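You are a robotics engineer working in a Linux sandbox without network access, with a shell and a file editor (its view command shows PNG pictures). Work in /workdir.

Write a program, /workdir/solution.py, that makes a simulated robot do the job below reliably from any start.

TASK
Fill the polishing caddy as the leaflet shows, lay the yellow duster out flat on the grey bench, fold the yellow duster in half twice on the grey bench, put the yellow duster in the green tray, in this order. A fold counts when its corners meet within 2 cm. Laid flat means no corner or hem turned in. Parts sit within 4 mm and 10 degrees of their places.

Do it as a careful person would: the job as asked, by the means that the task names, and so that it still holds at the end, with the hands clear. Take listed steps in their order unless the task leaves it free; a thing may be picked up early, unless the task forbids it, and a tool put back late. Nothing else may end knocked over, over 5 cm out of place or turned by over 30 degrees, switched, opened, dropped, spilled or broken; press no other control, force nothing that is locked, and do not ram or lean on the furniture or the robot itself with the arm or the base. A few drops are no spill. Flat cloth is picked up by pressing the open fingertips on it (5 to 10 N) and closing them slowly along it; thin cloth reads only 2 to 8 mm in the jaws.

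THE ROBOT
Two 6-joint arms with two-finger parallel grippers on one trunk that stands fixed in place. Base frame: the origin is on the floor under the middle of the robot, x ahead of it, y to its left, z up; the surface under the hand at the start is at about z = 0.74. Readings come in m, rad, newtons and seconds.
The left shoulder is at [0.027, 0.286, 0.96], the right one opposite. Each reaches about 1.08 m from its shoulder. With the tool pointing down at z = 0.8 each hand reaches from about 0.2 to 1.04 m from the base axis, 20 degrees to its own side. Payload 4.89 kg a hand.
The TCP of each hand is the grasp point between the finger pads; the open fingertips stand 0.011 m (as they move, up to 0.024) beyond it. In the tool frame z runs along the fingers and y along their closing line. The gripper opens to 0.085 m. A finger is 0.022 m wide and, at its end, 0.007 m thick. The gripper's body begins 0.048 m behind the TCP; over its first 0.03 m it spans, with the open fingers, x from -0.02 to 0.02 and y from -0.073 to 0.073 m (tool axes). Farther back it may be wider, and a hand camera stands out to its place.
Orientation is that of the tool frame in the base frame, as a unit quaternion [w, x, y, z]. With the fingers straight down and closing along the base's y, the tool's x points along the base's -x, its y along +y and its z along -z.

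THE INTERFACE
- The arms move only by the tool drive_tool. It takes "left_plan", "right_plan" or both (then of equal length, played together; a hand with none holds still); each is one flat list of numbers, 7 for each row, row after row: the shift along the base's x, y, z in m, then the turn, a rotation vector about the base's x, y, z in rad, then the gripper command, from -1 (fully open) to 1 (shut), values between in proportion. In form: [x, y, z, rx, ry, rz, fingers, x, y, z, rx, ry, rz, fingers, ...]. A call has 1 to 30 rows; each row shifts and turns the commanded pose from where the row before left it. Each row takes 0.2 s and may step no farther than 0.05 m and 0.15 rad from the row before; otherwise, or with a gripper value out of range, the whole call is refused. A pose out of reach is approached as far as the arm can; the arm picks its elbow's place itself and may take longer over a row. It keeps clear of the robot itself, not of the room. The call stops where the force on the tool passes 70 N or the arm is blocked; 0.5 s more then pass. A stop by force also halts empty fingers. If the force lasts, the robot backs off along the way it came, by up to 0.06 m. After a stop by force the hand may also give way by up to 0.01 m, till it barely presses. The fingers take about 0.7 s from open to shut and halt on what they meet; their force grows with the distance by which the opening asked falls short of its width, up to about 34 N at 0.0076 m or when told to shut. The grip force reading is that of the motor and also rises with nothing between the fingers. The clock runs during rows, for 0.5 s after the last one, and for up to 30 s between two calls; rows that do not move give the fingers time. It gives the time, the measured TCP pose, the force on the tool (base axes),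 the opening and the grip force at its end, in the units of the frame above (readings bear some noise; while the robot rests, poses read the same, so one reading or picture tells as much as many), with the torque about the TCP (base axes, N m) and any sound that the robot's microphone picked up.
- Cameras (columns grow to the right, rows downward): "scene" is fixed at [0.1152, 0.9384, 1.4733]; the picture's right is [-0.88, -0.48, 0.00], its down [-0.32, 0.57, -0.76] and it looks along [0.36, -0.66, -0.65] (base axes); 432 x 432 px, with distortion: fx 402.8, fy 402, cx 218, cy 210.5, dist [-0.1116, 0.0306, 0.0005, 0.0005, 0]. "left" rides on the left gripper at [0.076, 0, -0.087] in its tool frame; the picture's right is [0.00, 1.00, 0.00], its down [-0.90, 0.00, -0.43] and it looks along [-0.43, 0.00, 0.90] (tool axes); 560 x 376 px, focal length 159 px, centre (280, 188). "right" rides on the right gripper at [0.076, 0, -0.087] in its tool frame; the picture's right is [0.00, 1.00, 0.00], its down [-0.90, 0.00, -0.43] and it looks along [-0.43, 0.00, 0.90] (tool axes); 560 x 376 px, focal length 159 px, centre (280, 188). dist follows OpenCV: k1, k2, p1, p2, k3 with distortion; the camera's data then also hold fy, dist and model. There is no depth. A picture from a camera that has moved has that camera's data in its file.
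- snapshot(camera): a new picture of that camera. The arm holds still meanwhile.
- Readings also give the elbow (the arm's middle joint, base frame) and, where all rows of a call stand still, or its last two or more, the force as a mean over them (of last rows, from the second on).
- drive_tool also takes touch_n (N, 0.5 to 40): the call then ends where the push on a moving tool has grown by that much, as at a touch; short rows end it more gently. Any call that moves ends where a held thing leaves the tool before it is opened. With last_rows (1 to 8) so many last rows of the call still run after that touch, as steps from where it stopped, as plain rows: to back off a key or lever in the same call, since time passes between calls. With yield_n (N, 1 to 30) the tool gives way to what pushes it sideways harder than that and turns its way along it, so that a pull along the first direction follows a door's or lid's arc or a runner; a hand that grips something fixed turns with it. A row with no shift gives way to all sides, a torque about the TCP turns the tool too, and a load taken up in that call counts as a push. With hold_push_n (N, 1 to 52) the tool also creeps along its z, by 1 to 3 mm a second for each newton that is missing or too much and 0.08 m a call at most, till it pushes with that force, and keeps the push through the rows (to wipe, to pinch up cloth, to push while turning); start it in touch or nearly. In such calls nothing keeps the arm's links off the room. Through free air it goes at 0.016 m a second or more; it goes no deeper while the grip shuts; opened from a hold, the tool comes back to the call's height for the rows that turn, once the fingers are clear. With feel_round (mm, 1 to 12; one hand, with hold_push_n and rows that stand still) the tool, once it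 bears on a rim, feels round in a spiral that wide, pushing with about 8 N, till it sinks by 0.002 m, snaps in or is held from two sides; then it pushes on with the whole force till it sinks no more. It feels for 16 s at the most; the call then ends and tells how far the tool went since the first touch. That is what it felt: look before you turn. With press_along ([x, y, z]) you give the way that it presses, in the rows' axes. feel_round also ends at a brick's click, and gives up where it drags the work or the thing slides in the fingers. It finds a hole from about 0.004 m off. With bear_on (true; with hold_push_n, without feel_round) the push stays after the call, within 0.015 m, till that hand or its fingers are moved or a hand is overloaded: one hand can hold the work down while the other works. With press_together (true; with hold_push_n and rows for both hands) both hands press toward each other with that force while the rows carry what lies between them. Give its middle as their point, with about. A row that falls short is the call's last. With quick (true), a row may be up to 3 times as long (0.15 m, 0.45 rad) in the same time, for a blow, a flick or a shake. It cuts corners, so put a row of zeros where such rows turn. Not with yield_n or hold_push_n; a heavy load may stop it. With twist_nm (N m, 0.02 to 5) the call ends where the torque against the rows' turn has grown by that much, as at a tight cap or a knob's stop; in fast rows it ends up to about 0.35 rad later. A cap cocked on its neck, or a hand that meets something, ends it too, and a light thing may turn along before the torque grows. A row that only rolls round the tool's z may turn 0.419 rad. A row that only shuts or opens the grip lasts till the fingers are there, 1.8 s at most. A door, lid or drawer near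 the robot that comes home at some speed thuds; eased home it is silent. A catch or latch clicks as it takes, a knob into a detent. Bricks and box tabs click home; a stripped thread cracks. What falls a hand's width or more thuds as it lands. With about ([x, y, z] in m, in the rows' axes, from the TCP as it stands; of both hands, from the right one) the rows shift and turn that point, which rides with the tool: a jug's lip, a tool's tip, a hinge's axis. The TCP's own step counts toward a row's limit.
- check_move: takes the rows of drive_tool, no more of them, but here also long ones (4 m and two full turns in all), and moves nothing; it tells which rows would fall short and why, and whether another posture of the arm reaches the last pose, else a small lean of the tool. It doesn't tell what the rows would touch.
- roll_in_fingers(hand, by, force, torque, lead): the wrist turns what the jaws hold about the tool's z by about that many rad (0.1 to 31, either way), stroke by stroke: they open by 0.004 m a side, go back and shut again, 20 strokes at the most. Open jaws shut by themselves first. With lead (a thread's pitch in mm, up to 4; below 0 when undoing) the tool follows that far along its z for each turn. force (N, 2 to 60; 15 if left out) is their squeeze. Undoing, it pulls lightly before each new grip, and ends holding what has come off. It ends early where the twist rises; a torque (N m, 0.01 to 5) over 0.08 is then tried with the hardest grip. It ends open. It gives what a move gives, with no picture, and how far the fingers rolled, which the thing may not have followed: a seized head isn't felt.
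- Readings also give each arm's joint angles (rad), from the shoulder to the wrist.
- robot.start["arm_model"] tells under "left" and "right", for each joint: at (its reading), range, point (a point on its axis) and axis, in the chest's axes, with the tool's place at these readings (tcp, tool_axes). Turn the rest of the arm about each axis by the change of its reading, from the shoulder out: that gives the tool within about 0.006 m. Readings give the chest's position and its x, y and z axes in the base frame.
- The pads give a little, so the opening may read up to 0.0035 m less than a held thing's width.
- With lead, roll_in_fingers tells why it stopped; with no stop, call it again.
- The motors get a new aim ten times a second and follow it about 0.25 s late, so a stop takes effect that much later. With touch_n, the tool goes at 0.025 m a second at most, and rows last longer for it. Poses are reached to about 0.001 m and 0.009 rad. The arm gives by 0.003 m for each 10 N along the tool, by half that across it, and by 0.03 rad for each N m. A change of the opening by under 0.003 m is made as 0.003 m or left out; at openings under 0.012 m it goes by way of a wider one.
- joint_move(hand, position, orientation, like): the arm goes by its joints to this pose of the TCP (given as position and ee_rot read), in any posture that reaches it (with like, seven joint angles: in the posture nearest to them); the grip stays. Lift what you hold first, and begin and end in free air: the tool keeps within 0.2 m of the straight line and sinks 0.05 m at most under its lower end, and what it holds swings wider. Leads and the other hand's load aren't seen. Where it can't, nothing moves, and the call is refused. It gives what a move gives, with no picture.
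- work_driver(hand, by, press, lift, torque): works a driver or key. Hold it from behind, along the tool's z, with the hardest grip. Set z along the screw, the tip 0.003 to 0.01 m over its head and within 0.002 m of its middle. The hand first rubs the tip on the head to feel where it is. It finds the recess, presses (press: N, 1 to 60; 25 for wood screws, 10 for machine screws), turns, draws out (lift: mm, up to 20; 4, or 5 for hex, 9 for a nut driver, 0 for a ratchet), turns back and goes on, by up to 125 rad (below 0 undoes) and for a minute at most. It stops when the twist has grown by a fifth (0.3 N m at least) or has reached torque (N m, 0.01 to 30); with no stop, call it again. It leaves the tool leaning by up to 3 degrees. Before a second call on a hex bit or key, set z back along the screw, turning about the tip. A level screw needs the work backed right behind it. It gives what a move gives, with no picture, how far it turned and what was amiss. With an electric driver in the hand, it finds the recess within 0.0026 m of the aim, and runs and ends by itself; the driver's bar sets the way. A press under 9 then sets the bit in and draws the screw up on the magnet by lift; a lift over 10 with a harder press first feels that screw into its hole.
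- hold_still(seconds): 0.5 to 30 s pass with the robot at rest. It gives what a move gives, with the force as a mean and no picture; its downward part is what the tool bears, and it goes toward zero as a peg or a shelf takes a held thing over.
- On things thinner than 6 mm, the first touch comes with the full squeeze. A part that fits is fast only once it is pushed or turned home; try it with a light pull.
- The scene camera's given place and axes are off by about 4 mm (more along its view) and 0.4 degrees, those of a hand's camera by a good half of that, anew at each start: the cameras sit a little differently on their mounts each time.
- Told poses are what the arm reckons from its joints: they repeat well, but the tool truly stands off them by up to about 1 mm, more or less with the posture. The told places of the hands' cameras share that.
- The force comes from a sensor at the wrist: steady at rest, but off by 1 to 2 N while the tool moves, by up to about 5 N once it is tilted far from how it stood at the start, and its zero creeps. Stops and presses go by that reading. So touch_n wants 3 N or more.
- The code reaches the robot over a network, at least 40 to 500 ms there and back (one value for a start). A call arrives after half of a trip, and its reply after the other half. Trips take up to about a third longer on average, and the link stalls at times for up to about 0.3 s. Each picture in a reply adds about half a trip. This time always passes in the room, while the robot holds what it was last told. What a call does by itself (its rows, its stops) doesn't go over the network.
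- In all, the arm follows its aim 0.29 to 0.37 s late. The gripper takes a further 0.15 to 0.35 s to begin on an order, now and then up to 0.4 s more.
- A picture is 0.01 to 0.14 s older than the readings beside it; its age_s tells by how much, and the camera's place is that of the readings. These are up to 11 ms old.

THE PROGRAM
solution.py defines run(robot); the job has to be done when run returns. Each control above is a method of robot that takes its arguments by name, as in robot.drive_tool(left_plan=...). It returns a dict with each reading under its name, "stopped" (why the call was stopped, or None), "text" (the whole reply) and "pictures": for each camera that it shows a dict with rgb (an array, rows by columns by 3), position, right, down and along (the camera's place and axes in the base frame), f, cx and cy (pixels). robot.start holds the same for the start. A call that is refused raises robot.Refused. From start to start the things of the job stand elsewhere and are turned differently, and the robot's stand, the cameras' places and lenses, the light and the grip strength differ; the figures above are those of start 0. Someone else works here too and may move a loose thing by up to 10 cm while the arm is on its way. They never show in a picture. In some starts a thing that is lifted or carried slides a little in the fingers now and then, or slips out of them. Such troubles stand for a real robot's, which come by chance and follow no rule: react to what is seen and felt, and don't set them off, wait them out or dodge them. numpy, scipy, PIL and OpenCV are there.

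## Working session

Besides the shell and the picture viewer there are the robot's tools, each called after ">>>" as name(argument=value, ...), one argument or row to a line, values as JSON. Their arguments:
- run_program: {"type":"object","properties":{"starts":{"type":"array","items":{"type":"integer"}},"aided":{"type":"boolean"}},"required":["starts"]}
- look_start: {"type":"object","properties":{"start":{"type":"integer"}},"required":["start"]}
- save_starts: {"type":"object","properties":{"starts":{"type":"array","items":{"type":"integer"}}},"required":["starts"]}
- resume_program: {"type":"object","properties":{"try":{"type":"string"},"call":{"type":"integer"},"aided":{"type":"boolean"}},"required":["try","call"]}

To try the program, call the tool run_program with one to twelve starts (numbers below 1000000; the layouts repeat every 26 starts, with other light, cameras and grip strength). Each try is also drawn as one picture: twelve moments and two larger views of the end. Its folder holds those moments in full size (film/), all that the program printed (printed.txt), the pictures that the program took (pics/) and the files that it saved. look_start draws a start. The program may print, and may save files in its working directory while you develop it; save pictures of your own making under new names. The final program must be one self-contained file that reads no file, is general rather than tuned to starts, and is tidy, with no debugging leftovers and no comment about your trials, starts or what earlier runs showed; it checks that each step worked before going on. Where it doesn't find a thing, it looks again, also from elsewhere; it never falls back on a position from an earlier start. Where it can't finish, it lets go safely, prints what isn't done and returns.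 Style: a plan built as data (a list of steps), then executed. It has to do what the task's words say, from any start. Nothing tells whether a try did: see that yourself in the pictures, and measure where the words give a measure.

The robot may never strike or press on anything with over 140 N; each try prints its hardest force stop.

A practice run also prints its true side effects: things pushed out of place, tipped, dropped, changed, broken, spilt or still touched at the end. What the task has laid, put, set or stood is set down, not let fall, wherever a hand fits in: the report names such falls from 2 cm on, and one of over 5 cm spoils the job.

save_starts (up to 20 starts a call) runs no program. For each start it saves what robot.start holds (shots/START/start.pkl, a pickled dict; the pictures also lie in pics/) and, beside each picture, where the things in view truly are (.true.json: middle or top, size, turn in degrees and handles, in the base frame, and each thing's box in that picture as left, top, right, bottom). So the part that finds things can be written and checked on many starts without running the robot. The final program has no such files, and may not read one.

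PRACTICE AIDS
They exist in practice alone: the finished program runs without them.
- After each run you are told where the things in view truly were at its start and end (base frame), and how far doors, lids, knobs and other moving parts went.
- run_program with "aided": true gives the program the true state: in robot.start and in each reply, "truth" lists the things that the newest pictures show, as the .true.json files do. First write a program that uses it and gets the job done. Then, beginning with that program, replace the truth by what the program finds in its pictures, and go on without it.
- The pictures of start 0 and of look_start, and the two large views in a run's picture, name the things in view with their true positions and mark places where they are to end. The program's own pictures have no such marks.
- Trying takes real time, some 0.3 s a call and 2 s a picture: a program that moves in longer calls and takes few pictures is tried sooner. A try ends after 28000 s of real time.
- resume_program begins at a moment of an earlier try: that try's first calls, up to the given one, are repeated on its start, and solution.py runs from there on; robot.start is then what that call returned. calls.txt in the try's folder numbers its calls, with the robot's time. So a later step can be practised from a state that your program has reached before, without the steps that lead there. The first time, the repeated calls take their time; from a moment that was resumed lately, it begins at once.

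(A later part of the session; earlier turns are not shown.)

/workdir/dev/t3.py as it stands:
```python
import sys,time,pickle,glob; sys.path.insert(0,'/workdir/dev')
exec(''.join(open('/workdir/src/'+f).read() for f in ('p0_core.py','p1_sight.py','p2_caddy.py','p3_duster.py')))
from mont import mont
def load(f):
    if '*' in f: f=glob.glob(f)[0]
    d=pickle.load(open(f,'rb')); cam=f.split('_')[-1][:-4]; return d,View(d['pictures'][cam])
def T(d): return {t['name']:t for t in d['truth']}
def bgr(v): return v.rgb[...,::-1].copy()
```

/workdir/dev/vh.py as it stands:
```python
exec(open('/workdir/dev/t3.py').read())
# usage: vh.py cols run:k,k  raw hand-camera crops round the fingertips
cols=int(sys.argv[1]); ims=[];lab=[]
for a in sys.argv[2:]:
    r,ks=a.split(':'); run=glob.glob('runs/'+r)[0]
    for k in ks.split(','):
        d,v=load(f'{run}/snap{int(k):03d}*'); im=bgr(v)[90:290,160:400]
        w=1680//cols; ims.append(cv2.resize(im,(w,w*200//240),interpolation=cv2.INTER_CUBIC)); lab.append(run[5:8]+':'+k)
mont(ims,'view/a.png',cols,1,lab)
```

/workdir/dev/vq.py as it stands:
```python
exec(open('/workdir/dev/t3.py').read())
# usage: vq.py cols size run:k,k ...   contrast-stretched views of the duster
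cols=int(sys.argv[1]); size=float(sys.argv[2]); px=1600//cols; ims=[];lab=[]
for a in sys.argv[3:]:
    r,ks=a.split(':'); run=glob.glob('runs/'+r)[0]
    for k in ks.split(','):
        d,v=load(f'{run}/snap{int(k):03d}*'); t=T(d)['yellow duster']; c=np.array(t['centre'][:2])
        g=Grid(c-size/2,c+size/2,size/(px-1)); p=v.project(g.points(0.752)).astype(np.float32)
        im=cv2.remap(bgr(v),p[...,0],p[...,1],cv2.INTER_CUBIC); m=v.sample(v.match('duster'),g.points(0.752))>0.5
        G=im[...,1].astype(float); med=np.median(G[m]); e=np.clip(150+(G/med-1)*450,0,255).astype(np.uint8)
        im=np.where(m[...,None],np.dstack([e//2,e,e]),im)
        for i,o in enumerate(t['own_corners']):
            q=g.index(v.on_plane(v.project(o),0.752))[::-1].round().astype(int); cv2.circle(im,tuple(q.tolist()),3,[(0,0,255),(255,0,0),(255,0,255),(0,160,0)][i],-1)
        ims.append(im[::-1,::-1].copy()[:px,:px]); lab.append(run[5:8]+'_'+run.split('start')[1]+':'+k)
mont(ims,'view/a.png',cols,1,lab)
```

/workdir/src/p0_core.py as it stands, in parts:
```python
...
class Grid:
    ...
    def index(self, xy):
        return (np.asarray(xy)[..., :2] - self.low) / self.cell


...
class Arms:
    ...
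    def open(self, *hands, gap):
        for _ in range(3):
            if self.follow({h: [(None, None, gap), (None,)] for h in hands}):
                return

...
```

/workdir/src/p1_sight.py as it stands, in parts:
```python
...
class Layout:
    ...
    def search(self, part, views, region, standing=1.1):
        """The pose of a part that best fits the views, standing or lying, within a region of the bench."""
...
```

View /workdir/view/a.png

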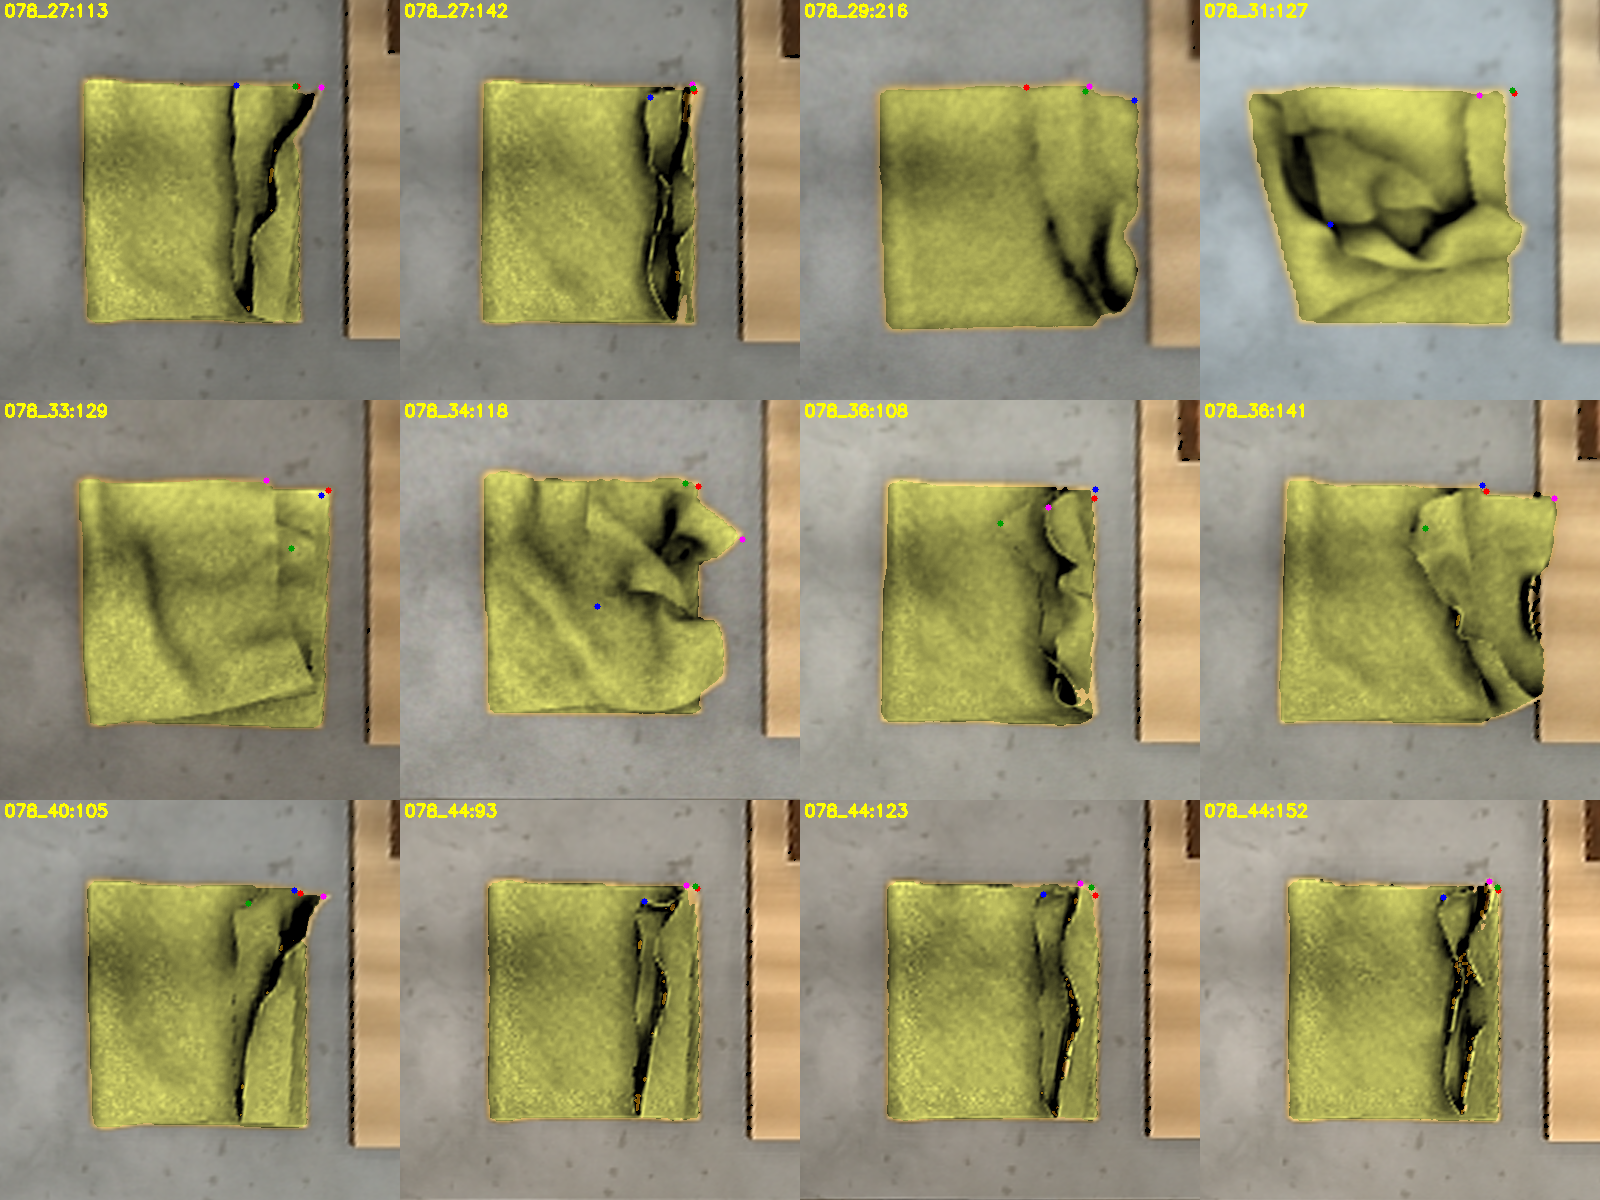

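```bash
cd /workdir; grep -n -E "^#(39[4-9]|400) " runs/078_start27/log.txt | cut -c1-600; sed -n 392,402p runs/078_start27/calls.txt | cut -c1-200; python - <<'EOF'
import pickle,glob
for r,k in (('078_start27',112),('078_start27',113)):
    d=pickle.load(open(f'runs/{r}/snap{k}_left.pkl','rb'))
    print({x:d[x] for x in d if x.startswith(('left','right')) and ('pos' in x or 'elbow' in x or 'joint' in x)})
EOF
grep -n -A14 "turn_end\|def run" dev/exp3[0-2].py | head -60; grep -E "^#" runs/071_start11/log.txt | sed -n 1,24p | cut -c1-200
```

```text
595:#394 t=710.2 real=1960 drive_tool {'left_plan': 5} left:p=[0.5844, 0.2599, 0.8815] F=[0.2, -0.1, -0.9] gap=0.0028 gf=40.5
596:#395 t= real=1962 snapshot {'camera': 'left'}  snap112 open=0.4 top=0.865 own=[[0.659, 0.042, 0.741], [0.642, 0.299, 0.836], [0.638, 0.304, 0.855], [0.659, 0.045, 0.743]]
597:#396 t=713.3 real=1989 drive_tool {'left_plan': 11} left:p=[0.5835, 0.044, 0.776] F=[1.7, 1.8, -0.8] gap=0.0028 gf=39.8
598:#397 t=714.9 real=1999 drive_tool {'left_plan': 2} left:p=[0.5836, 0.0443, 0.7759] F=[1.9, 1.9, -1.1] gap=0.0217 gf=0.1
599:#398 t=716.0 real=2005 drive_tool {'left_plan': 8} left:p=[0.5833, 0.0265, 0.7941] F=[1.3, 2.2, -1.7] gap=0.0217 gf=0.1
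602:#399 t=716.9 real=2008 drive_tool {'left_plan': 4} left:p=[0.5833, 0.0264, 0.794] F=[1.1, 2.1, -1.4] gap=0.0217 gf=0.1
603:#400 t=719.0 real=2012 drive_tool {'left_plan': 7} left:p=[0.6554, 0.1958, 1.0298] F=[0.2, 0.4, 0.0] gap=0.0851 gf=0.0
392 706.4 s drive_tool
393 708.5 s drive_tool
394 710.2 s drive_tool
395 710.3 s snapshot
396 713.3 s drive_tool
397 714.9 s drive_tool
398 716.0 s drive_tool
399 716.9 s drive_tool
400 719.0 s drive_tool
401 719.1 s snapshot
402 721.4 s drive_tool
{'left_position': [0.5844, 0.2599, 0.8815], 'left_joint angles': [0.044, 0.295, 0.0, 1.944, 2.241, 1.559, 0.049], 'left_elbow': [0.183, 0.4081, 1.3672], 'right_position': [0.4944, -0.2052, 1.0003], 'right_joint angles': [0.182, 0.002, 0.0, 1.941, 1.943, 1.574, 0.183], 'right_elbow': [0.0599, -0.4129, 1.3851], "left joints allow a turn about the tool's z of": [2.967, -2.967]}
{'left_position': [0.6554, 0.1958, 1.0298], 'left_joint angles': [0.147, 0.335, 0.0, 1.466, 1.803, 1.569, 0.147], 'left_elbow': [0.197, 0.3932, 1.3608], 'right_position': [0.4947, -0.2051, 1.0002], 'right_joint angles': [0.182, 0.002, 0.0, 1.941, 1.944, 1.574, 0.183], 'right_elbow': [0.0599, -0.4129, 1.3851], "left joints allow a turn about the tool's z of": [3.142, -2.793]}
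dev/exp30.py:1:def run(robot):
dev/exp30.py-2-    robot=Spy(robot); a=resumed(robot); d=DusterWork(a,None); h='left'
dev/exp30.py-3-    d.origin=np.array([0.445,0.097])
dev/exp30.py-4-    lean,depth=[(0.85,0.018),(0.85,0.022),(0.85,0.014)][(RUN-69)%3]
dev/exp30.py-5-    box=d.outline().box; w=box.axes[1]; print(lean,depth,mm(box.centre),mm(box.size))
dev/exp30.py-6-    scoop3(a,d,box.place((0.003,box.size[1]/2)),w,lean,0.045,depth); rel(robot,a,'scooped'); print('tips',mm(box.local(tips(a))),mm(tips(a)[2]))
dev/exp30.py-7-    p=tips(a)
dev/exp30.py-8-    d.carry({h:[tipped(p[:2]+w*0.055,0.768,w,0.6)]}); rel(robot,a,'dragged'); box.centre=box.centre+w*0.051
dev/exp30.py-9-    prof=[(0.12,0.83,0.3),(0.07,0.88,0.0),(0.0,0.89,-0.3),(-0.06,0.868,-0.6),(-0.115,0.825,-0.8),(-0.143,0.777,-0.8)]
dev/exp30.py-10-    P=[(at(box.place((0.003,y)),z),leaning(closing_along(w),w,l)) for y,z,l in prof]
dev/exp30.py-11-    d.carry({h:P[:2]}); rel(robot,a,'mid','left'); d.carry({h:P[2:]}); rel(robot,a,'down','left')
dev/exp30.py-12-    d.release(h,gap=0.022)
dev/exp30.py-13-    shape=d.outline(); box=shape.box; w=box.axes[1]; rel(robot,a,'folded'); print(mm(box.size),mm(np.linalg.norm(shape.edge - box.corners()[:, None], axis=-1).min(1)))
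dev/exp30.py-14-    tray=Box((0.655,0.464),math.radians(-2),(0.23,0.23))
dev/exp30.py-15-    scoop3(a,d,box.place((0.0,box.size[1]/2)),w,0.9,0.045,0.018); rel(robot,a,'tight')
--
dev/exp31.py:1:def run(robot):
dev/exp31.py-2-    robot=Spy(robot); a=resumed(robot); d=DusterWork(a,None); h='left'
dev/exp31.py-3-    d.origin=np.array([0.445,0.097])
dev/exp31.py-4-    V=[[(0.85,0.045,0.018),(0.3,0.045,0.01),(0.45,0.045,0.016),(0.6,0.045,0.022)],
dev/exp31.py-5-       [(0.3,0.045,0.008),(0.3,0.06,0.008),(0.15,0.05,0.0),(0.45,0.045,0.016)],
dev/exp31.py-6-       [(0.45,0.045,0.016),(0.45,0.045,0.016),(0.45,0.045,0.016),(0.45,0.045,0.016)]][(RUN-70)%3]
dev/exp31.py-7-    for lean,gap,depth in V:
dev/exp31.py-8-        shape=d.outline(); box=shape.box; w=box.axes[1]; o=own(robot)
dev/exp31.py-9-        print('--',lean,gap,depth,mm(box.centre),mm(box.size),mm(o[0]-o[1]),mm(o[2]-o[3]))
dev/exp31.py-10-        scoop3(a,d,box.place((0.003,box.size[1]/2)),w,lean,gap,depth); p=a.place(h); ax=a.axes(h); print('gap',a.gap(h),'tips',mm(box.local(tips(a))),mm(tips(a)[2]))
dev/exp31.py-11-        if not d.holds(h): d.release(h); continue
dev/exp31.py-12-        prof=[(0.115,0.83,0.3),(0.07,0.88,0.0)]
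dev/exp31.py-13-        P=[(at(box.place((0.003,y)),z),leaning(closing_along(w),w,l)) for y,z,l in prof]
dev/exp31.py-14-        d.carry({h:P}); rel(robot,a,'mid','left')
dev/exp31.py-15-        d.carry({h:[P[0],tipped(box.place((0.003,0.138)),0.752,w,0.6)]})
--
dev/exp32.py:1:def run(robot):
dev/exp32.py-2-    robot=Spy(robot); a=resumed(robot); d=DusterWork(a,None); h='left'
dev/exp32.py-3-    d.origin=np.array([0.445,0.097])
dev/exp32.py-4-    tin=np.array([0.564,-0.113])
dev/exp32.py-5-    a.move('right',(at(tin,0.9),tool(0),0.07),(at(tin,0.79),)); a.go('right',(None,None,0.0),(None,)); a.move('right',(at(tin,1.0),),(at((0.5,-0.35),1.05),))
dev/exp32.py-6-    def show(tag):
dev/exp32.py-7-        shape=d.outline(); box=shape.box; rel(robot,a,tag); print('   ',mm(box.centre),mm(box.size),mm(np.linalg.norm(shape.edge - box.corners()[:, None], axis=-1).min(1))); return box
dev/exp32.py-8-    try: d.fold_again()
dev/exp32.py-9-    except Trouble as t: print(t)
dev/exp32.py-10-    box=show('folded')
dev/exp32.py-11-    edge=box.place((0,-box.size[1]/2))
dev/exp32.py-12-    V=RUN%2
dev/exp32.py-13-    for k in range(2):
dev/exp32.py-14-        [d.stroke,d.stretch][(k+V)%2](edge,box.axes[1]); box=show(['stroke','stretch'][(k+V)%2])
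dev/exp32.py-15-    c=box.place((box.size[0]/2-0.016,0.016-box.size[1]/2))
#1 t=456.5 real=3 hold_still {'seconds': 0.5} 
#2 t=458.8 real=9 drive_tool {'right_plan': 8} right:p=[0.5641, -0.1128, 0.7901] F=[0.5, 1.3, 0.4] gap=0.0704 gf=0.1
#3 t=461.1 real=18 drive_tool {'right_plan': 2} right:p=[0.564, -0.1127, 0.7903] F=[0.5, 1.0, 0.4] gap=0.0517 gf=35.7
#4 t=463.9 real=31 drive_tool {'right_plan': 11} right:p=[0.5002, -0.3508, 1.0493] F=[0.3, 1.3, -0.9] gap=0.0517 gf=35.6
#5 t=464.8 real=33 drive_tool {'left_plan': 1} left:p=[0.6562, 0.0974, 1.0302] F=[0.4, 0.2, 0.9] gap=0.0851 gf=0.1
#6 t= real=34 snapshot {'camera': 'left'}  snap001 open=0.52 top=0.75 own=[[0.661, 0.253, 0.741], [0.658, 0.255, 0.741], [0.66, -0.063, 0.741], [0.66, -0.061, 0.748]]
#7 t=467.2 real=45 drive_tool {'left_plan': 8} left:p=[0.5811, 0.2497, 0.7816] F=[0.0, 0.5, 0.7] gap=0.0451 gf=0.1
#8 t=468.7 real=52 drive_tool {'left_plan': 1, 'touch_n': 3} left:p=[0.5813, 0.2497, 0.7706] F=[1.0, 0.2, 1.1] gap=0.0449 gf=0.1 STOP stopped in row 1 (left hand): the force on the tool changed by as 
#9 t=469.8 real=59 drive_tool {'left_plan': 2} left:p=[0.5816, 0.2271, 0.7705] F=[0.7, 1.7, 3.4] gap=0.0451 gf=0.5
#10 t=471.4 real=71 drive_tool {'left_plan': 2} left:p=[0.5816, 0.2267, 0.7698] F=[0.5, 1.0, 0.8] gap=0.0048 gf=35.6
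#11 t=473.5 real=86 drive_tool {'left_plan': 7} left:p=[0.5816, 0.2269, 0.7837] F=[1.0, 0.6, 0.1] gap=0.0048 gf=36.0
#12 t=475.1 real=102 drive_tool {'left_plan': 5} left:p=[0.5824, 0.163, 0.8805] F=[0.1, 0.0, 0.9] gap=0.0044 gf=35.5
#13 t= real=104 snapshot {'camera': 'left'}  snap002 open=0.41 top=0.875 own=[[0.651, 0.193, 0.856], [0.645, 0.196, 0.855], [0.66, -0.062, 0.741], [0.66, -0.06, 0.748]]
#14 t=478.2 real=141 drive_tool {'left_plan': 11} left:p=[0.5846, -0.0502, 0.7772] F=[0.5, -1.2, 2.2] gap=0.0044 gf=35.2
#15 t=479.6 real=157 drive_tool {'left_plan': 2} left:p=[0.5846, -0.0501, 0.777] F=[0.2, -1.1, 2.3] gap=0.0224 gf=0.1
#16 t=482.0 real=174 drive_tool {'left_plan': 8} left:p=[0.5851, -0.0793, 0.9005] F=[0.1, -0.3, 0.8] gap=0.0224 gf=0.0
#17 t=483.1 real=176 drive_tool {'left_plan': 2} left:p=[0.5847, -0.0793, 0.9496] F=[0.2, -0.1, 0.5] gap=0.0224 gf=0.0
#18 t=485.4 real=183 drive_tool {'left_plan': 5} left:p=[0.656, 0.0974, 1.0304] F=[0.3, -0.8, 0.9] gap=0.0847 gf=0.0
#19 t= real=184 snapshot {'camera': 'left'}  snap003 open=0.27 top=0.761 own=[[0.663, -0.068, 0.748], [0.663, -0.059, 0.759], [0.66, -0.062, 0.741], [0.661, -0.061, 0.746]]
#20 t=486.4 real=186 drive_tool {'left_plan': 1} left:p=[0.6561, 0.0974, 1.0303] F=[0.4, -0.7, 0.8] gap=0.0847 gf=0.1
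#21 t= real=187 snapshot {'camera': 'left'}  snap004 open=0.27 top=0.761 own=[[0.663, -0.068, 0.748], [0.663, -0.059, 0.759], [0.66, -0.062, 0.741], [0.661, -0.061, 0.746]]
#22 t= real=188 snapshot {'camera': 'scene'}  snap005 open=0.27 top=0.761 own=[[0.663, -0.068, 0.748], [0.663, -0.059, 0.759], [0.66, -0.062, 0.741], [0.661, -0.061, 0.746]]
#23 t=488.8 real=193 drive_tool {'left_plan': 7} left:p=[0.583, -0.0226, 0.7865] F=[0.7, 0.1, 1.1] gap=0.0 gf=29.1
#24 t=490.6 real=204 drive_tool {'left_plan': 1, 'touch_n': 3} left:p=[0.5833, -0.0226, 0.7675] F=[0.0, 0.4, 2.9] gap=0.0 gf=28.9 STOP stopped in row 1 (left hand): the force on the tool changed by as
```

```bash
cd /workdir; python - <<'EOF'
import glob,re
for r in sorted(glob.glob('runs/078_*')):
    L=open(r+'/log.txt').read().split('\n'); s=r.split('start')[1]
    for i,l in enumerate(L):
        if '< turn_end_over' in l:
            print(s,l.strip(),[re.search(r'left:p=(\[.*?\])',m).group(1) for m in L[i-3:i+3] if 'left:p' in m], [m[m.index('STOP'):][:80] for m in L[i-3:i+3] if 'STOP' in m])
EOF
```

```text
27 < turn_end_over True ['[0.5835, 0.044, 0.776]', '[0.5836, 0.0443, 0.7759]', '[0.5833, 0.0265, 0.7941]', '[0.5833, 0.0264, 0.794]'] []
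27 < turn_end_over True ['[0.5841, 0.0441, 0.7763]', '[0.5841, 0.0442, 0.7761]', '[0.5842, 0.0268, 0.7938]', '[0.5843, 0.0269, 0.7939]'] []
29 < turn_end_over True ['[0.5343, 0.0436, 0.7766]', '[0.5344, 0.0436, 0.7768]', '[0.5346, 0.0248, 0.7955]', '[0.5348, 0.0249, 0.7953]'] []
30 < turn_end_over False ['[0.583, 0.3297, 0.7723]', '[0.583, 0.3296, 0.7723]', '[0.5828, 0.3513, 0.8998]', '[0.5825, 0.3515, 0.9502]'] []
31 < turn_end_over True ['[0.5341, 0.0449, 0.777]', '[0.5341, 0.045, 0.7768]', '[0.5339, 0.0253, 0.7958]', '[0.534, 0.0255, 0.7958]'] []
33 < turn_end_over True ['[0.5312, 0.0408, 0.7757]', '[0.5313, 0.0412, 0.777]', '[0.5317, 0.0222, 0.7945]', '[0.5318, 0.0223, 0.7944]'] []
34 < turn_end_over False ['[0.5869, 0.3786, 0.7723]', '[0.5869, 0.3788, 0.772]', '[0.5862, 0.4015, 0.8998]', '[0.5862, 0.4013, 0.9507]'] []
34 < turn_end_over True ['[0.5865, 0.1072, 0.7762]', '[0.5864, 0.1075, 0.7761]', '[0.5858, 0.0815, 0.8015]', '[0.586, 0.0816, 0.8026]'] []
36 < turn_end_over True ['[0.585, 0.1397, 0.7767]', '[0.5849, 0.1399, 0.7766]', '[0.5845, 0.1257, 0.7903]', '[0.5846, 0.1258, 0.7902]'] []
36 < turn_end_over True ['[0.5832, 0.1413, 0.776]', '[0.5833, 0.1416, 0.7762]', '[0.5832, 0.1263, 0.7908]', '[0.5832, 0.1265, 0.7907]'] []
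40 < turn_end_over True ['[0.5337, 0.0436, 0.7762]', '[0.5338, 0.0439, 0.7762]', '[0.5337, 0.0237, 0.7952]', '[0.5336, 0.0239, 0.7968]'] []
44 < turn_end_over True ['[0.535, 0.0455, 0.7763]', '[0.535, 0.0458, 0.7763]', '[0.5351, 0.0253, 0.7965]', '[0.5354, 0.0256, 0.7976]'] []
44 < turn_end_over True ['[0.5328, 0.0434, 0.7764]', '[0.5328, 0.0429, 0.7766]', '[0.5332, 0.0252, 0.7944]', '[0.5332, 0.0252, 0.7944]'] []
44 < turn_end_over True ['[0.5343, 0.0451, 0.776]', '[0.5342, 0.0453, 0.7761]', '[0.5347, 0.026, 0.7953]', '[0.5347, 0.0261, 0.7952]'] []
```

```bash
cd /workdir; python - <<'EOF'
import glob,re,numpy as np
out=[]
for r in sorted(glob.glob('runs/078_*')):
    L=open(r+'/log.txt').read().split('\n'); s=r.split('start')[1]
    for i,l in enumerate(L):
        if '> turn_end_over' in l:
            m=L[i+2]; k=re.search(r'snap(\d+) open',m); out.append(f"078_start{s}:{int(k.group(1))}")
            o=np.array(eval(m[m.index('own=')+4:])); p=np.array(eval(re.search(r'left:p=(\[.*?\])',L[i+1]).group(1)))
            g=[re.search(r'F=(\[.*?\]) gap=(\S+) gf=(\S+)',x).groups() for x in L[i-5:i-1]]
            b=[x for x in L[:i] if '< outline box' in x][-1]
            print(s,k.group(1),((o[np.argsort(o[:,1])[2:]]-p)*1000).round().astype(int).tolist(),[x[1] for x in g[2:]],[x[0] for x in g[:3]],b[17:62])
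open('/tmp/a.txt','w').write(' '.join(out))
EOF
python dev/vh.py 5 $(cat /tmp/a.txt) 071_start11:2
```

```text
27 112 [[58, 39, -45], [54, 44, -26]] ['0.0032', '0.0028'] ['[0.9, -0.7, 1.9]', '[0.4, 0.3, 4.0]', '[0.2, -3.0, 6.6]'] [0.5821, 0.1961] -0.003 [0.1626, 0.3186] shar
27 141 [[55, 33, -44], [60, 41, -20]] ['0.0056', '0.0053'] ['[1.0, -1.3, 3.0]', '[-1.2, 1.3, 3.2]', '[-0.7, -1.2, 5.0]'] [0.5818, 0.1949] 0.0 [0.159, 0.3178] share 0.
29 215 [[48, 28, -21], [33, 49, -61]] ['0.0036', '0.0036'] ['[0.0, 0.3, 4.0]', '[-0.4, 2.3, 5.1]', '[0.9, 0.8, 4.7]'] [0.5312, 0.1954] 0.005 [0.1624, 0.3206] share
30 101 [[54, 39, -30], [73, 93, -140]] ['0.0018', '0.0018'] ['[0.3, 1.3, 1.1]', '[0.6, 3.8, 1.8]', '[0.5, 2.8, -0.2]'] [0.5811, 0.1953] 0.0 [0.16, 0.3201] share 0.4
31 126 [[21, 34, -71], [51, 41, -38]] ['0.0125', '0.0125'] ['[0.0, -0.8, 1.0]', '[-1.2, 1.5, 2.5]', '[-0.9, -0.8, 0.3]'] [0.5317, 0.1967] -0.0 [0.161, 0.3204] share 0
33 128 [[66, -23, -28], [68, 25, -27]] ['0.0019', '0.0019'] ['[1.4, -0.2, 1.6]', '[-1.1, 1.5, 5.6]', '[1.2, -1.2, 6.4]'] [0.5306, 0.1935] -0.004 [0.1619, 0.3221] shar
34 115 [[31, 53, -33], [68, 102, -140]] ['0.0027', '0.0023'] ['[0.0, 0.6, 2.3]', '[-0.6, 2.2, 3.4]', '[-0.4, 0.2, 7.9]'] [0.585, 0.2455] 0.0 [0.16, 0.3201] share 0.49
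34 117 [[38, 29, -8], [25, 50, -41]] ['0.0035', '0.0035'] ['[-0.6, 1.0, 2.5]', '[-1.7, 2.5, 4.0]', '[-0.9, 0.9, 0.7]'] [0.5856, 0.2549] -0.009 [0.159, 0.3206] share
36 107 [[37, 29, -67], [39, 41, -32]] ['0.0036', '0.0036'] ['[0.7, -0.8, 3.1]', '[-0.4, 2.3, 4.3]', '[0.6, -0.2, 3.5]'] [0.5838, 0.2917] 0.0 [0.16, 0.3206] share 0.4
36 140 [[36, 19, -45], [51, 33, -31]] ['0.0063', '0.0032'] ['[0.5, -0.9, 4.0]', '[-0.5, 2.6, 5.0]', '[0.6, 0.2, 2.8]'] [0.5817, 0.2943] -0.003 [0.1587, 0.323] share
40 104 [[47, 40, -38], [49, 45, -36]] ['0.0029', '0.0024'] ['[0.5, -1.1, 1.2]', '[-0.6, 1.3, 2.9]', '[-0.3, -2.6, 7.1]'] [0.5321, 0.1949] 0.0 [0.161, 0.3217] share 0.
44 092 [[42, 41, -43], [45, 45, -38]] ['0.0036', '0.0036'] ['[2.3, -0.6, 2.3]', '[1.5, 1.5, 3.7]', '[2.2, -0.8, 2.5]'] [0.5337, 0.197] -0.003 [0.1612, 0.3199] share
44 122 [[58, 33, -52], [61, 41, -18]] ['0.0032', '0.0032'] ['[2.6, -0.8, 1.3]', '[0.9, 1.8, 4.4]', '[2.2, -1.5, 4.3]'] [0.532, 0.196] -0.004 [0.1601, 0.3218] share 
44 151 [[55, 35, -39], [61, 39, -22]] ['0.004', '0.004'] ['[2.0, -1.1, 1.3]', '[1.6, 1.2, 3.5]', '[0.9, -2.0, 6.4]'] [0.5318, 0.1967] 0.004 [0.1606, 0.3191] share
```

View /workdir/view/a.png

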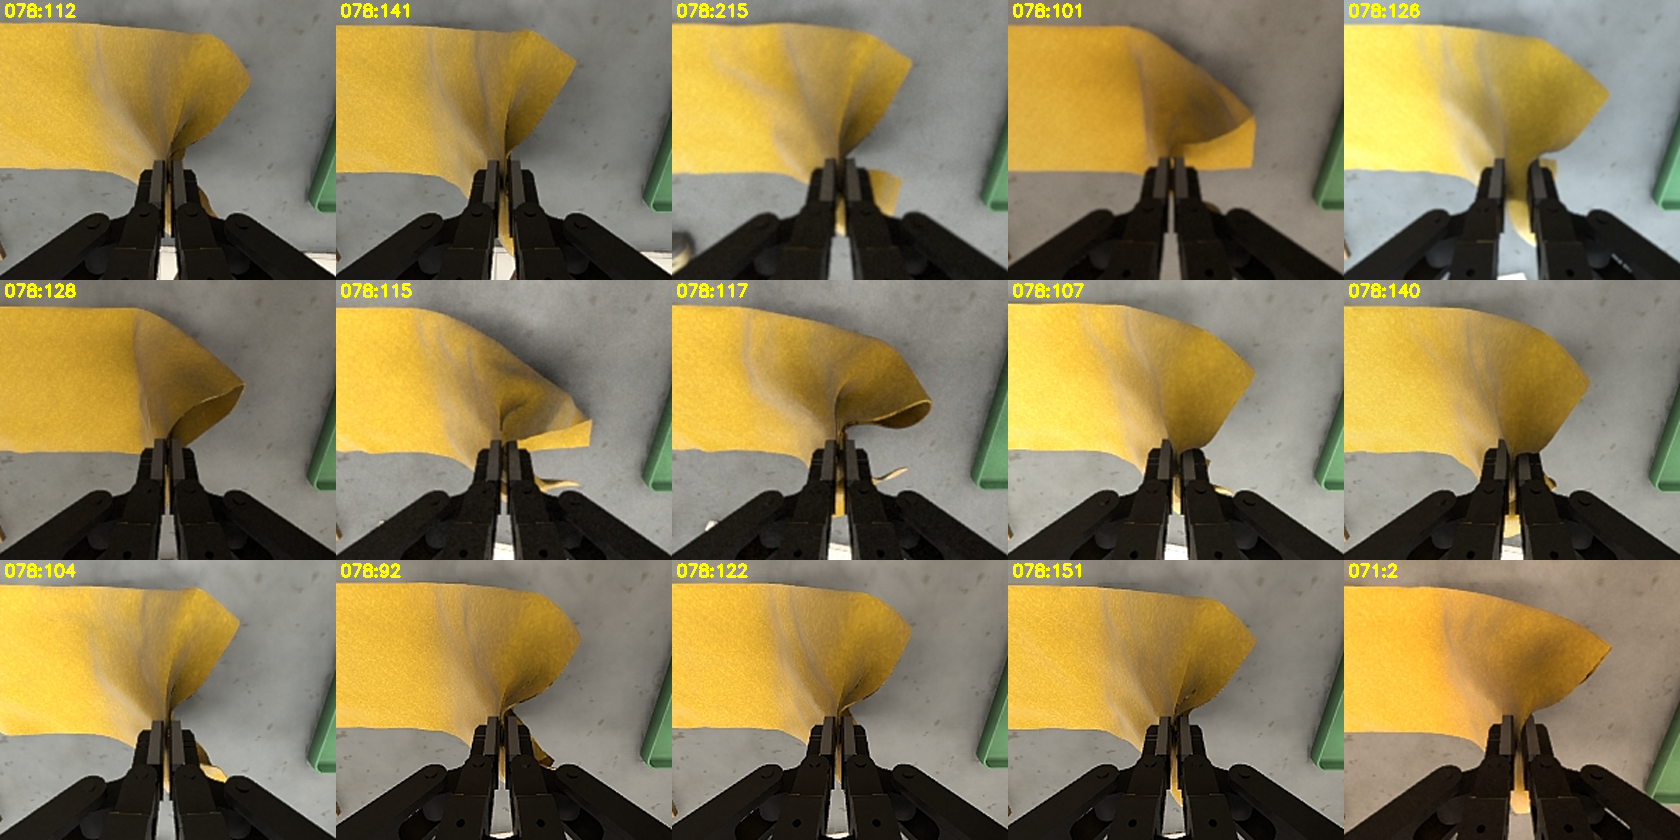

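```bash
cd /workdir; for r in runs/065_*; do echo $r $(grep -E "fold|tray|flat t|smooth" $r/printed.txt | cut -c1-70 | tr '\n' ';'); done | cut -c1-700; sed -n '/def fold_again/,/def check_tray/p' dev/p3_run065.py; sed -n '/def halve/,/def fold_once/p' dev/p3_run065.py
```

```text
runs/065_start26
runs/065_start32 lay_flat t 756 [314, 314, 315, 317];fold_once t 787 [2, 3];fold_again FAILED t 817 23;fold the duster a second time: the second fold is not even;lay_flat t 1347 [307, 310, 310, 310];fold_once t 1382 [4, 10];fold_again t 1412 34;
runs/065_start35 lay_flat t 840 [310, 314, 315, 318];fold_once t 875 [4, 9];fold_again t 902 17;even out the folded duster: the corners do not meet;lay_flat t 1330 [309, 310, 316, 317];fold_once t 1361 [3, 11];fold_again t 1392 15;put_in_tray t 1439 15;
runs/065_start37 lay_flat t 571 [312, 313, 314, 317];fold_once t 607 [5, 7];fold_again t 638 11;put_in_tray t 686 27;
runs/065_start39 lay_flat t 708 [313, 315, 318, 319];fold_once t 742 [4, 5];fold_again t 773 10;put_in_tray t 819 26;
runs/065_start41 lay_flat t 642 [311, 312, 314, 314];fold_once t 677 [3, 6];fold_again t 707 41;even out the folded duster: the corners do not meet;
runs/065_start43 Not done: make room on the bench; lay the duster flat; fold the duster;
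runs/065_start45 lay_flat t 610 [313, 314, 314, 318];fold_once t 648 [2, 4];fold_again t 675 17;put_in_tray t 727 9;
runs/065_start47 Not done: make room on the bench; lay the duster flat; fold the duster;
runs/065_start48 lay_flat t 655 [315, 316, 317, 318];fold_once t 696 [2, 5];fold_again t 728 17;put_in_tray t 777 9;
runs/065_start49 lay_flat t 669 [313, 314, 316, 316];fold_once t 702 [5, 6];fold_again t 733 43;put_in_tray FAILED t 783 43;put the duster in the tray: the duster is not in the tray;
runs/065_start51 lay_flat t 991 [294, 307, 311, 316];fold_once t 1024 [4, 7];fold_again FAILED t 1051 147;fold the duster a second time: the second fold is not even;
    def fold_again(self):
        box = self.outline().box
        spots, starts = {"left": box.place((0.005, -0.003))}, {"left": self.spot(0.14, -0.165)}
        if not self.fold(spots, box.axes[1], FULL_GAP, starts, LEFT).fits(SIDE / 2, 0.012, 0.02, 0.022):
            raise Trouble("the second fold is not even")

    def scoop(self, gap=0.045):
        """Slides the lower finger of the leaning left hand under the last fold and grips it; gives the way it faces."""
        arms = self.arms
        for _ in range(3):
            box = self.outline().box
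            axes = leaning(closing_along(box.axes[1]), box.axes[1], DRAG_LEAN)
            toe = axes[:, 2] * tip_reach(gap) - axes[:, 1] * np.sign(axes[2, 1]) * (gap / 2 + 0.007)
            before, under = (box.place((0.005, box.size[1] / 2 + beyond)) for beyond in (0.012, -0.016))
            arms.move("left", (at(before, 0.85) - toe, axes, gap), (at(before, BENCH_Z + 0.01) - toe,))
            arms.go("left", (at(before, BENCH_Z - 0.01) - toe,), touch_n=3)
            arms.go("left", (at(under - toe[:2], arms.place("left")[2] + 0.0005),), step=0.012)
            arms.go("left", (None, None, 0.0), (None,))
            if self.tighten("left"):
                return box.axes[1]
            self.release("left")
        raise Trouble("the folded duster could not be gripped")

    def straighten(self):
        """Draws the folded duster a little way by its fold, which takes the slack out of its lowest layer."""
        way = self.scoop()
        place = self.arms.place("left")
        self.carry({"left": [(place + at(0.012 * way, 0.01),), (place + at(0.03 * way, -0.012),)]})
        self.release("left", gap=0.022)
        if not self.outline().fits(SIDE / 2, 0.008, 0.011, 0.016):
            raise Trouble("the corners do not meet")

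    def put_in_tray(self):
        """Draws the folded duster over the rim into the tray, so low that its layers stay on each other."""
        tray = self.find_tray()
        self.scoop()
        axes = leaning(closing_along(tray.axes[1]), tray.axes[1], DRAG_LEAN)
        profile = ((-0.115, 0.825), (-0.02, 0.81), (0.04, 0.785), (0.073, 0.777))
        self.carry({"left": [(at(self.arms.place("left"), 0.81),)]
                    + [(at(tray.place((0.008, run)), z), axes) for run, z in profile]})
        self.release("left", gap=0.022)
        self.check_tray()

    def check_tray(self):
```

```bash
cd /workdir; sed -n '/    def fold(self/,/def fold_again/p' dev/p3_run065.py; python - <<'EOF'
import glob,re,numpy as np
out=[]
for r in sorted(glob.glob('runs/065_*')):
    L=open(r+'/log.txt').read().split('\n'); s=r.split('start')[1]
    for i,l in enumerate(L):
        if l.startswith('   = fold_again') or l.startswith('   = put_in') or l.startswith('   = straighten'):
            m=[x for x in L[:i] if 'open=' in x][-1]; k=re.search(r'snap(\d+) open',m)
            if 'fold_again' in l: out.append(f"065_start{s}:{int(k.group(1))}")
            print(s,l.strip())
open('/tmp/a.txt','w').write(' '.join(out))
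EOF
python dev/vq.py 4 0.26 $(cat /tmp/a.txt)
```

```text
    def fold(self, spots, across, gap, starts, way):
        """Pinches a ridge, lifts it till both halves hang together, and draws them down on the bench at a low slope."""
        axes = closing_along(across)
        if not self.pinch({h: (xy, axes) for h, xy in spots.items()}, gap):
            raise Trouble("the duster could not be pinched")
        touch = CLOTH_Z + SIDE / 2 + 0.02 - 0.27 * gap
        hover = (0, touch + 0.018, 0.2)
        profile = [hover] * 4 + [(0.05, touch - 0.024, 0.2), (0.12, touch - 0.034, 0.3), (0.22, 0.785, DRAG_LEAN),
                                 (0.245, 0.773, DRAG_LEAN)]
        self.carry({h: [(at(xy, 0.86),), (at((xy + starts[h]) / 2, touch + 0.02),)]
                    + [(at(starts[h] + way * run, z), leaning(closing_along(way), way, lean)) for run, z, lean in profile]
                    for h, xy in spots.items()})
        self.release(*spots, gap=0.022)
        self.stand_by("right")
        return self.outline()

    def fold_once(self):
        box = self.outline().box
        half = box.size[1] / 2 - 0.014
        spots = {h: box.place((0, LEFTWARD[h] * half)) for h in HANDS}
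        starts = {h: self.spot(0.305, LEFTWARD[h] * (half - 0.002)) for h in HANDS}
        if not self.fold(spots, box.axes[0], 0.045, starts, -AHEAD).fits((SIDE / 2, SIDE), 0.008, (0.009, 0.012), 0.014):
            raise Trouble("the first fold is not even")

    def fold_again(self):
32 = fold_again FAILED 0.25 0.776 [6, 6, 7, 20, 20, 23] [[1, 5, 1], [-5, 2, 2], [7, -14, -2], [-4, 6, -2]]
32 = fold_again 0.28 0.767 [11, 14, 19, 27, 28, 34] [[17, -4, -2], [8, 6, -4], [-9, 3, 3], [-16, -5, 4]]
35 = fold_again 0.26 0.768 [5, 10, 10, 11, 14, 17] [[2, -5, 0], [-4, 2, 4], [7, 4, -5], [-7, -2, 2]]
35 = straighten FAILED 0.26 0.768 [8, 9, 10, 12, 13, 16] [[1, -5, 0], [-2, 3, 5], [6, 5, -5], [-7, -2, 2]]
35 = fold_again 0.27 0.767 [6, 11, 13, 13, 14, 15] [[5, 5, -4], [-2, -3, -3], [1, -7, 0], [-3, 6, 7]]
35 = straighten 0.26 0.767 [5, 11, 13, 13, 14, 16] [[5, 5, -4], [-2, -3, -3], [0, -7, -1], [-3, 6, 7]]
35 = put_in_tray 0.25 0.773 [5, 6, 9, 15, 15, 15] [[4, 1, -5], [-1, -3, -4], [0, -6, 0], [-2, 7, 7]]
37 = fold_again 0.26 0.767 [2, 9, 10, 10, 11, 11] [[0, -4, 0], [-4, 5, 3], [5, 4, -1], [-1, -5, -1]]
37 = straighten 0.26 0.77 [5, 8, 10, 14, 15, 19] [[0, -4, 1], [-3, 11, 2], [5, 0, -3], [-1, -8, -1]]
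37 = put_in_tray 0.26 0.774 [5, 6, 7, 22, 26, 27] [[-2, -3, 1], [2, 19, 1], [2, -7, -3], [-3, -8, 0]]
39 = fold_again 0.27 0.756 [3, 5, 5, 9, 9, 10] [[0, -4, 0], [0, -2, 2], [4, 5, -2], [-3, 0, -1]]
39 = straighten 0.26 0.763 [3, 9, 10, 11, 12, 12] [[-1, -6, 0], [-5, 4, 3], [6, 3, -2], [-2, -3, -1]]
39 = put_in_tray 0.26 0.772 [2, 6, 7, 24, 25, 26] [[-2, -8, 1], [1, 18, 3], [3, -5, -2], [-3, -6, 0]]
41 = fold_again 0.25 0.778 [5, 16, 16, 26, 28, 41] [[19, 14, -2], [-16, -7, 3], [-2, -1, 0], [-1, -6, -2]]
41 = straighten FAILED 0.26 0.771 [5, 15, 16, 25, 28, 40] [[19, 13, -2], [-16, -6, 3], [-2, -1, 0], [-1, -6, -2]]
45 = fold_again 0.26 0.766 [3, 7, 8, 9, 16, 17] [[-1, -7, 1], [0, 1, 0], [2, 9, -3], [-2, -5, 3]]
45 = straighten 0.26 0.766 [4, 6, 8, 10, 16, 18] [[-1, -7, 1], [1, 1, 0], [2, 10, -3], [-1, -4, 3]]
45 = put_in_tray 0.25 0.773 [3, 4, 5, 5, 8, 9] [[0, -4, 1], [1, 1, 0], [1, 4, -2], [-1, -2, 3]]
48 = fold_again 0.26 0.767 [3, 8, 8, 9, 17, 17] [[-2, -6, 1], [0, 1, -1], [5, 9, -2], [-4, -5, 3]]
48 = straighten 0.26 0.767 [2, 9, 9, 9, 17, 17] [[-2, -6, 0], [1, 2, -1], [6, 9, -3], [-3, -5, 2]]
48 = put_in_tray 0.25 0.773 [4, 4, 5, 5, 9, 9] [[-2, -4, 0], [0, 1, -1], [3, 3, -3], [-3, -1, 2]]
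49 = fold_again 0.24 0.777 [5, 27, 32, 41, 41, 43] [[-18, -8, 6], [-4, 29, -3], [13, -11, -3], [8, -10, -2]]
49 = straighten 0.25 0.78 [4, 30, 34, 37, 39, 44] [[-19, -13, -1], [-3, 28, -1], [14, -7, 0], [10, -7, 1]]
49 = put_in_tray FAILED 0.26 0.783 [5, 19, 20, 38, 42, 43] [[3, -16, 0], [-25, 16, -1], [14, 0, 2], [10, 2, 0]]
51 = fold_again FAILED 0.29 0.789 [20, 116, 121, 128, 133, 147] [[-57, 68, -6], [-42, -78, 7], [57, 11, 3], [43, 0, -6]]
```

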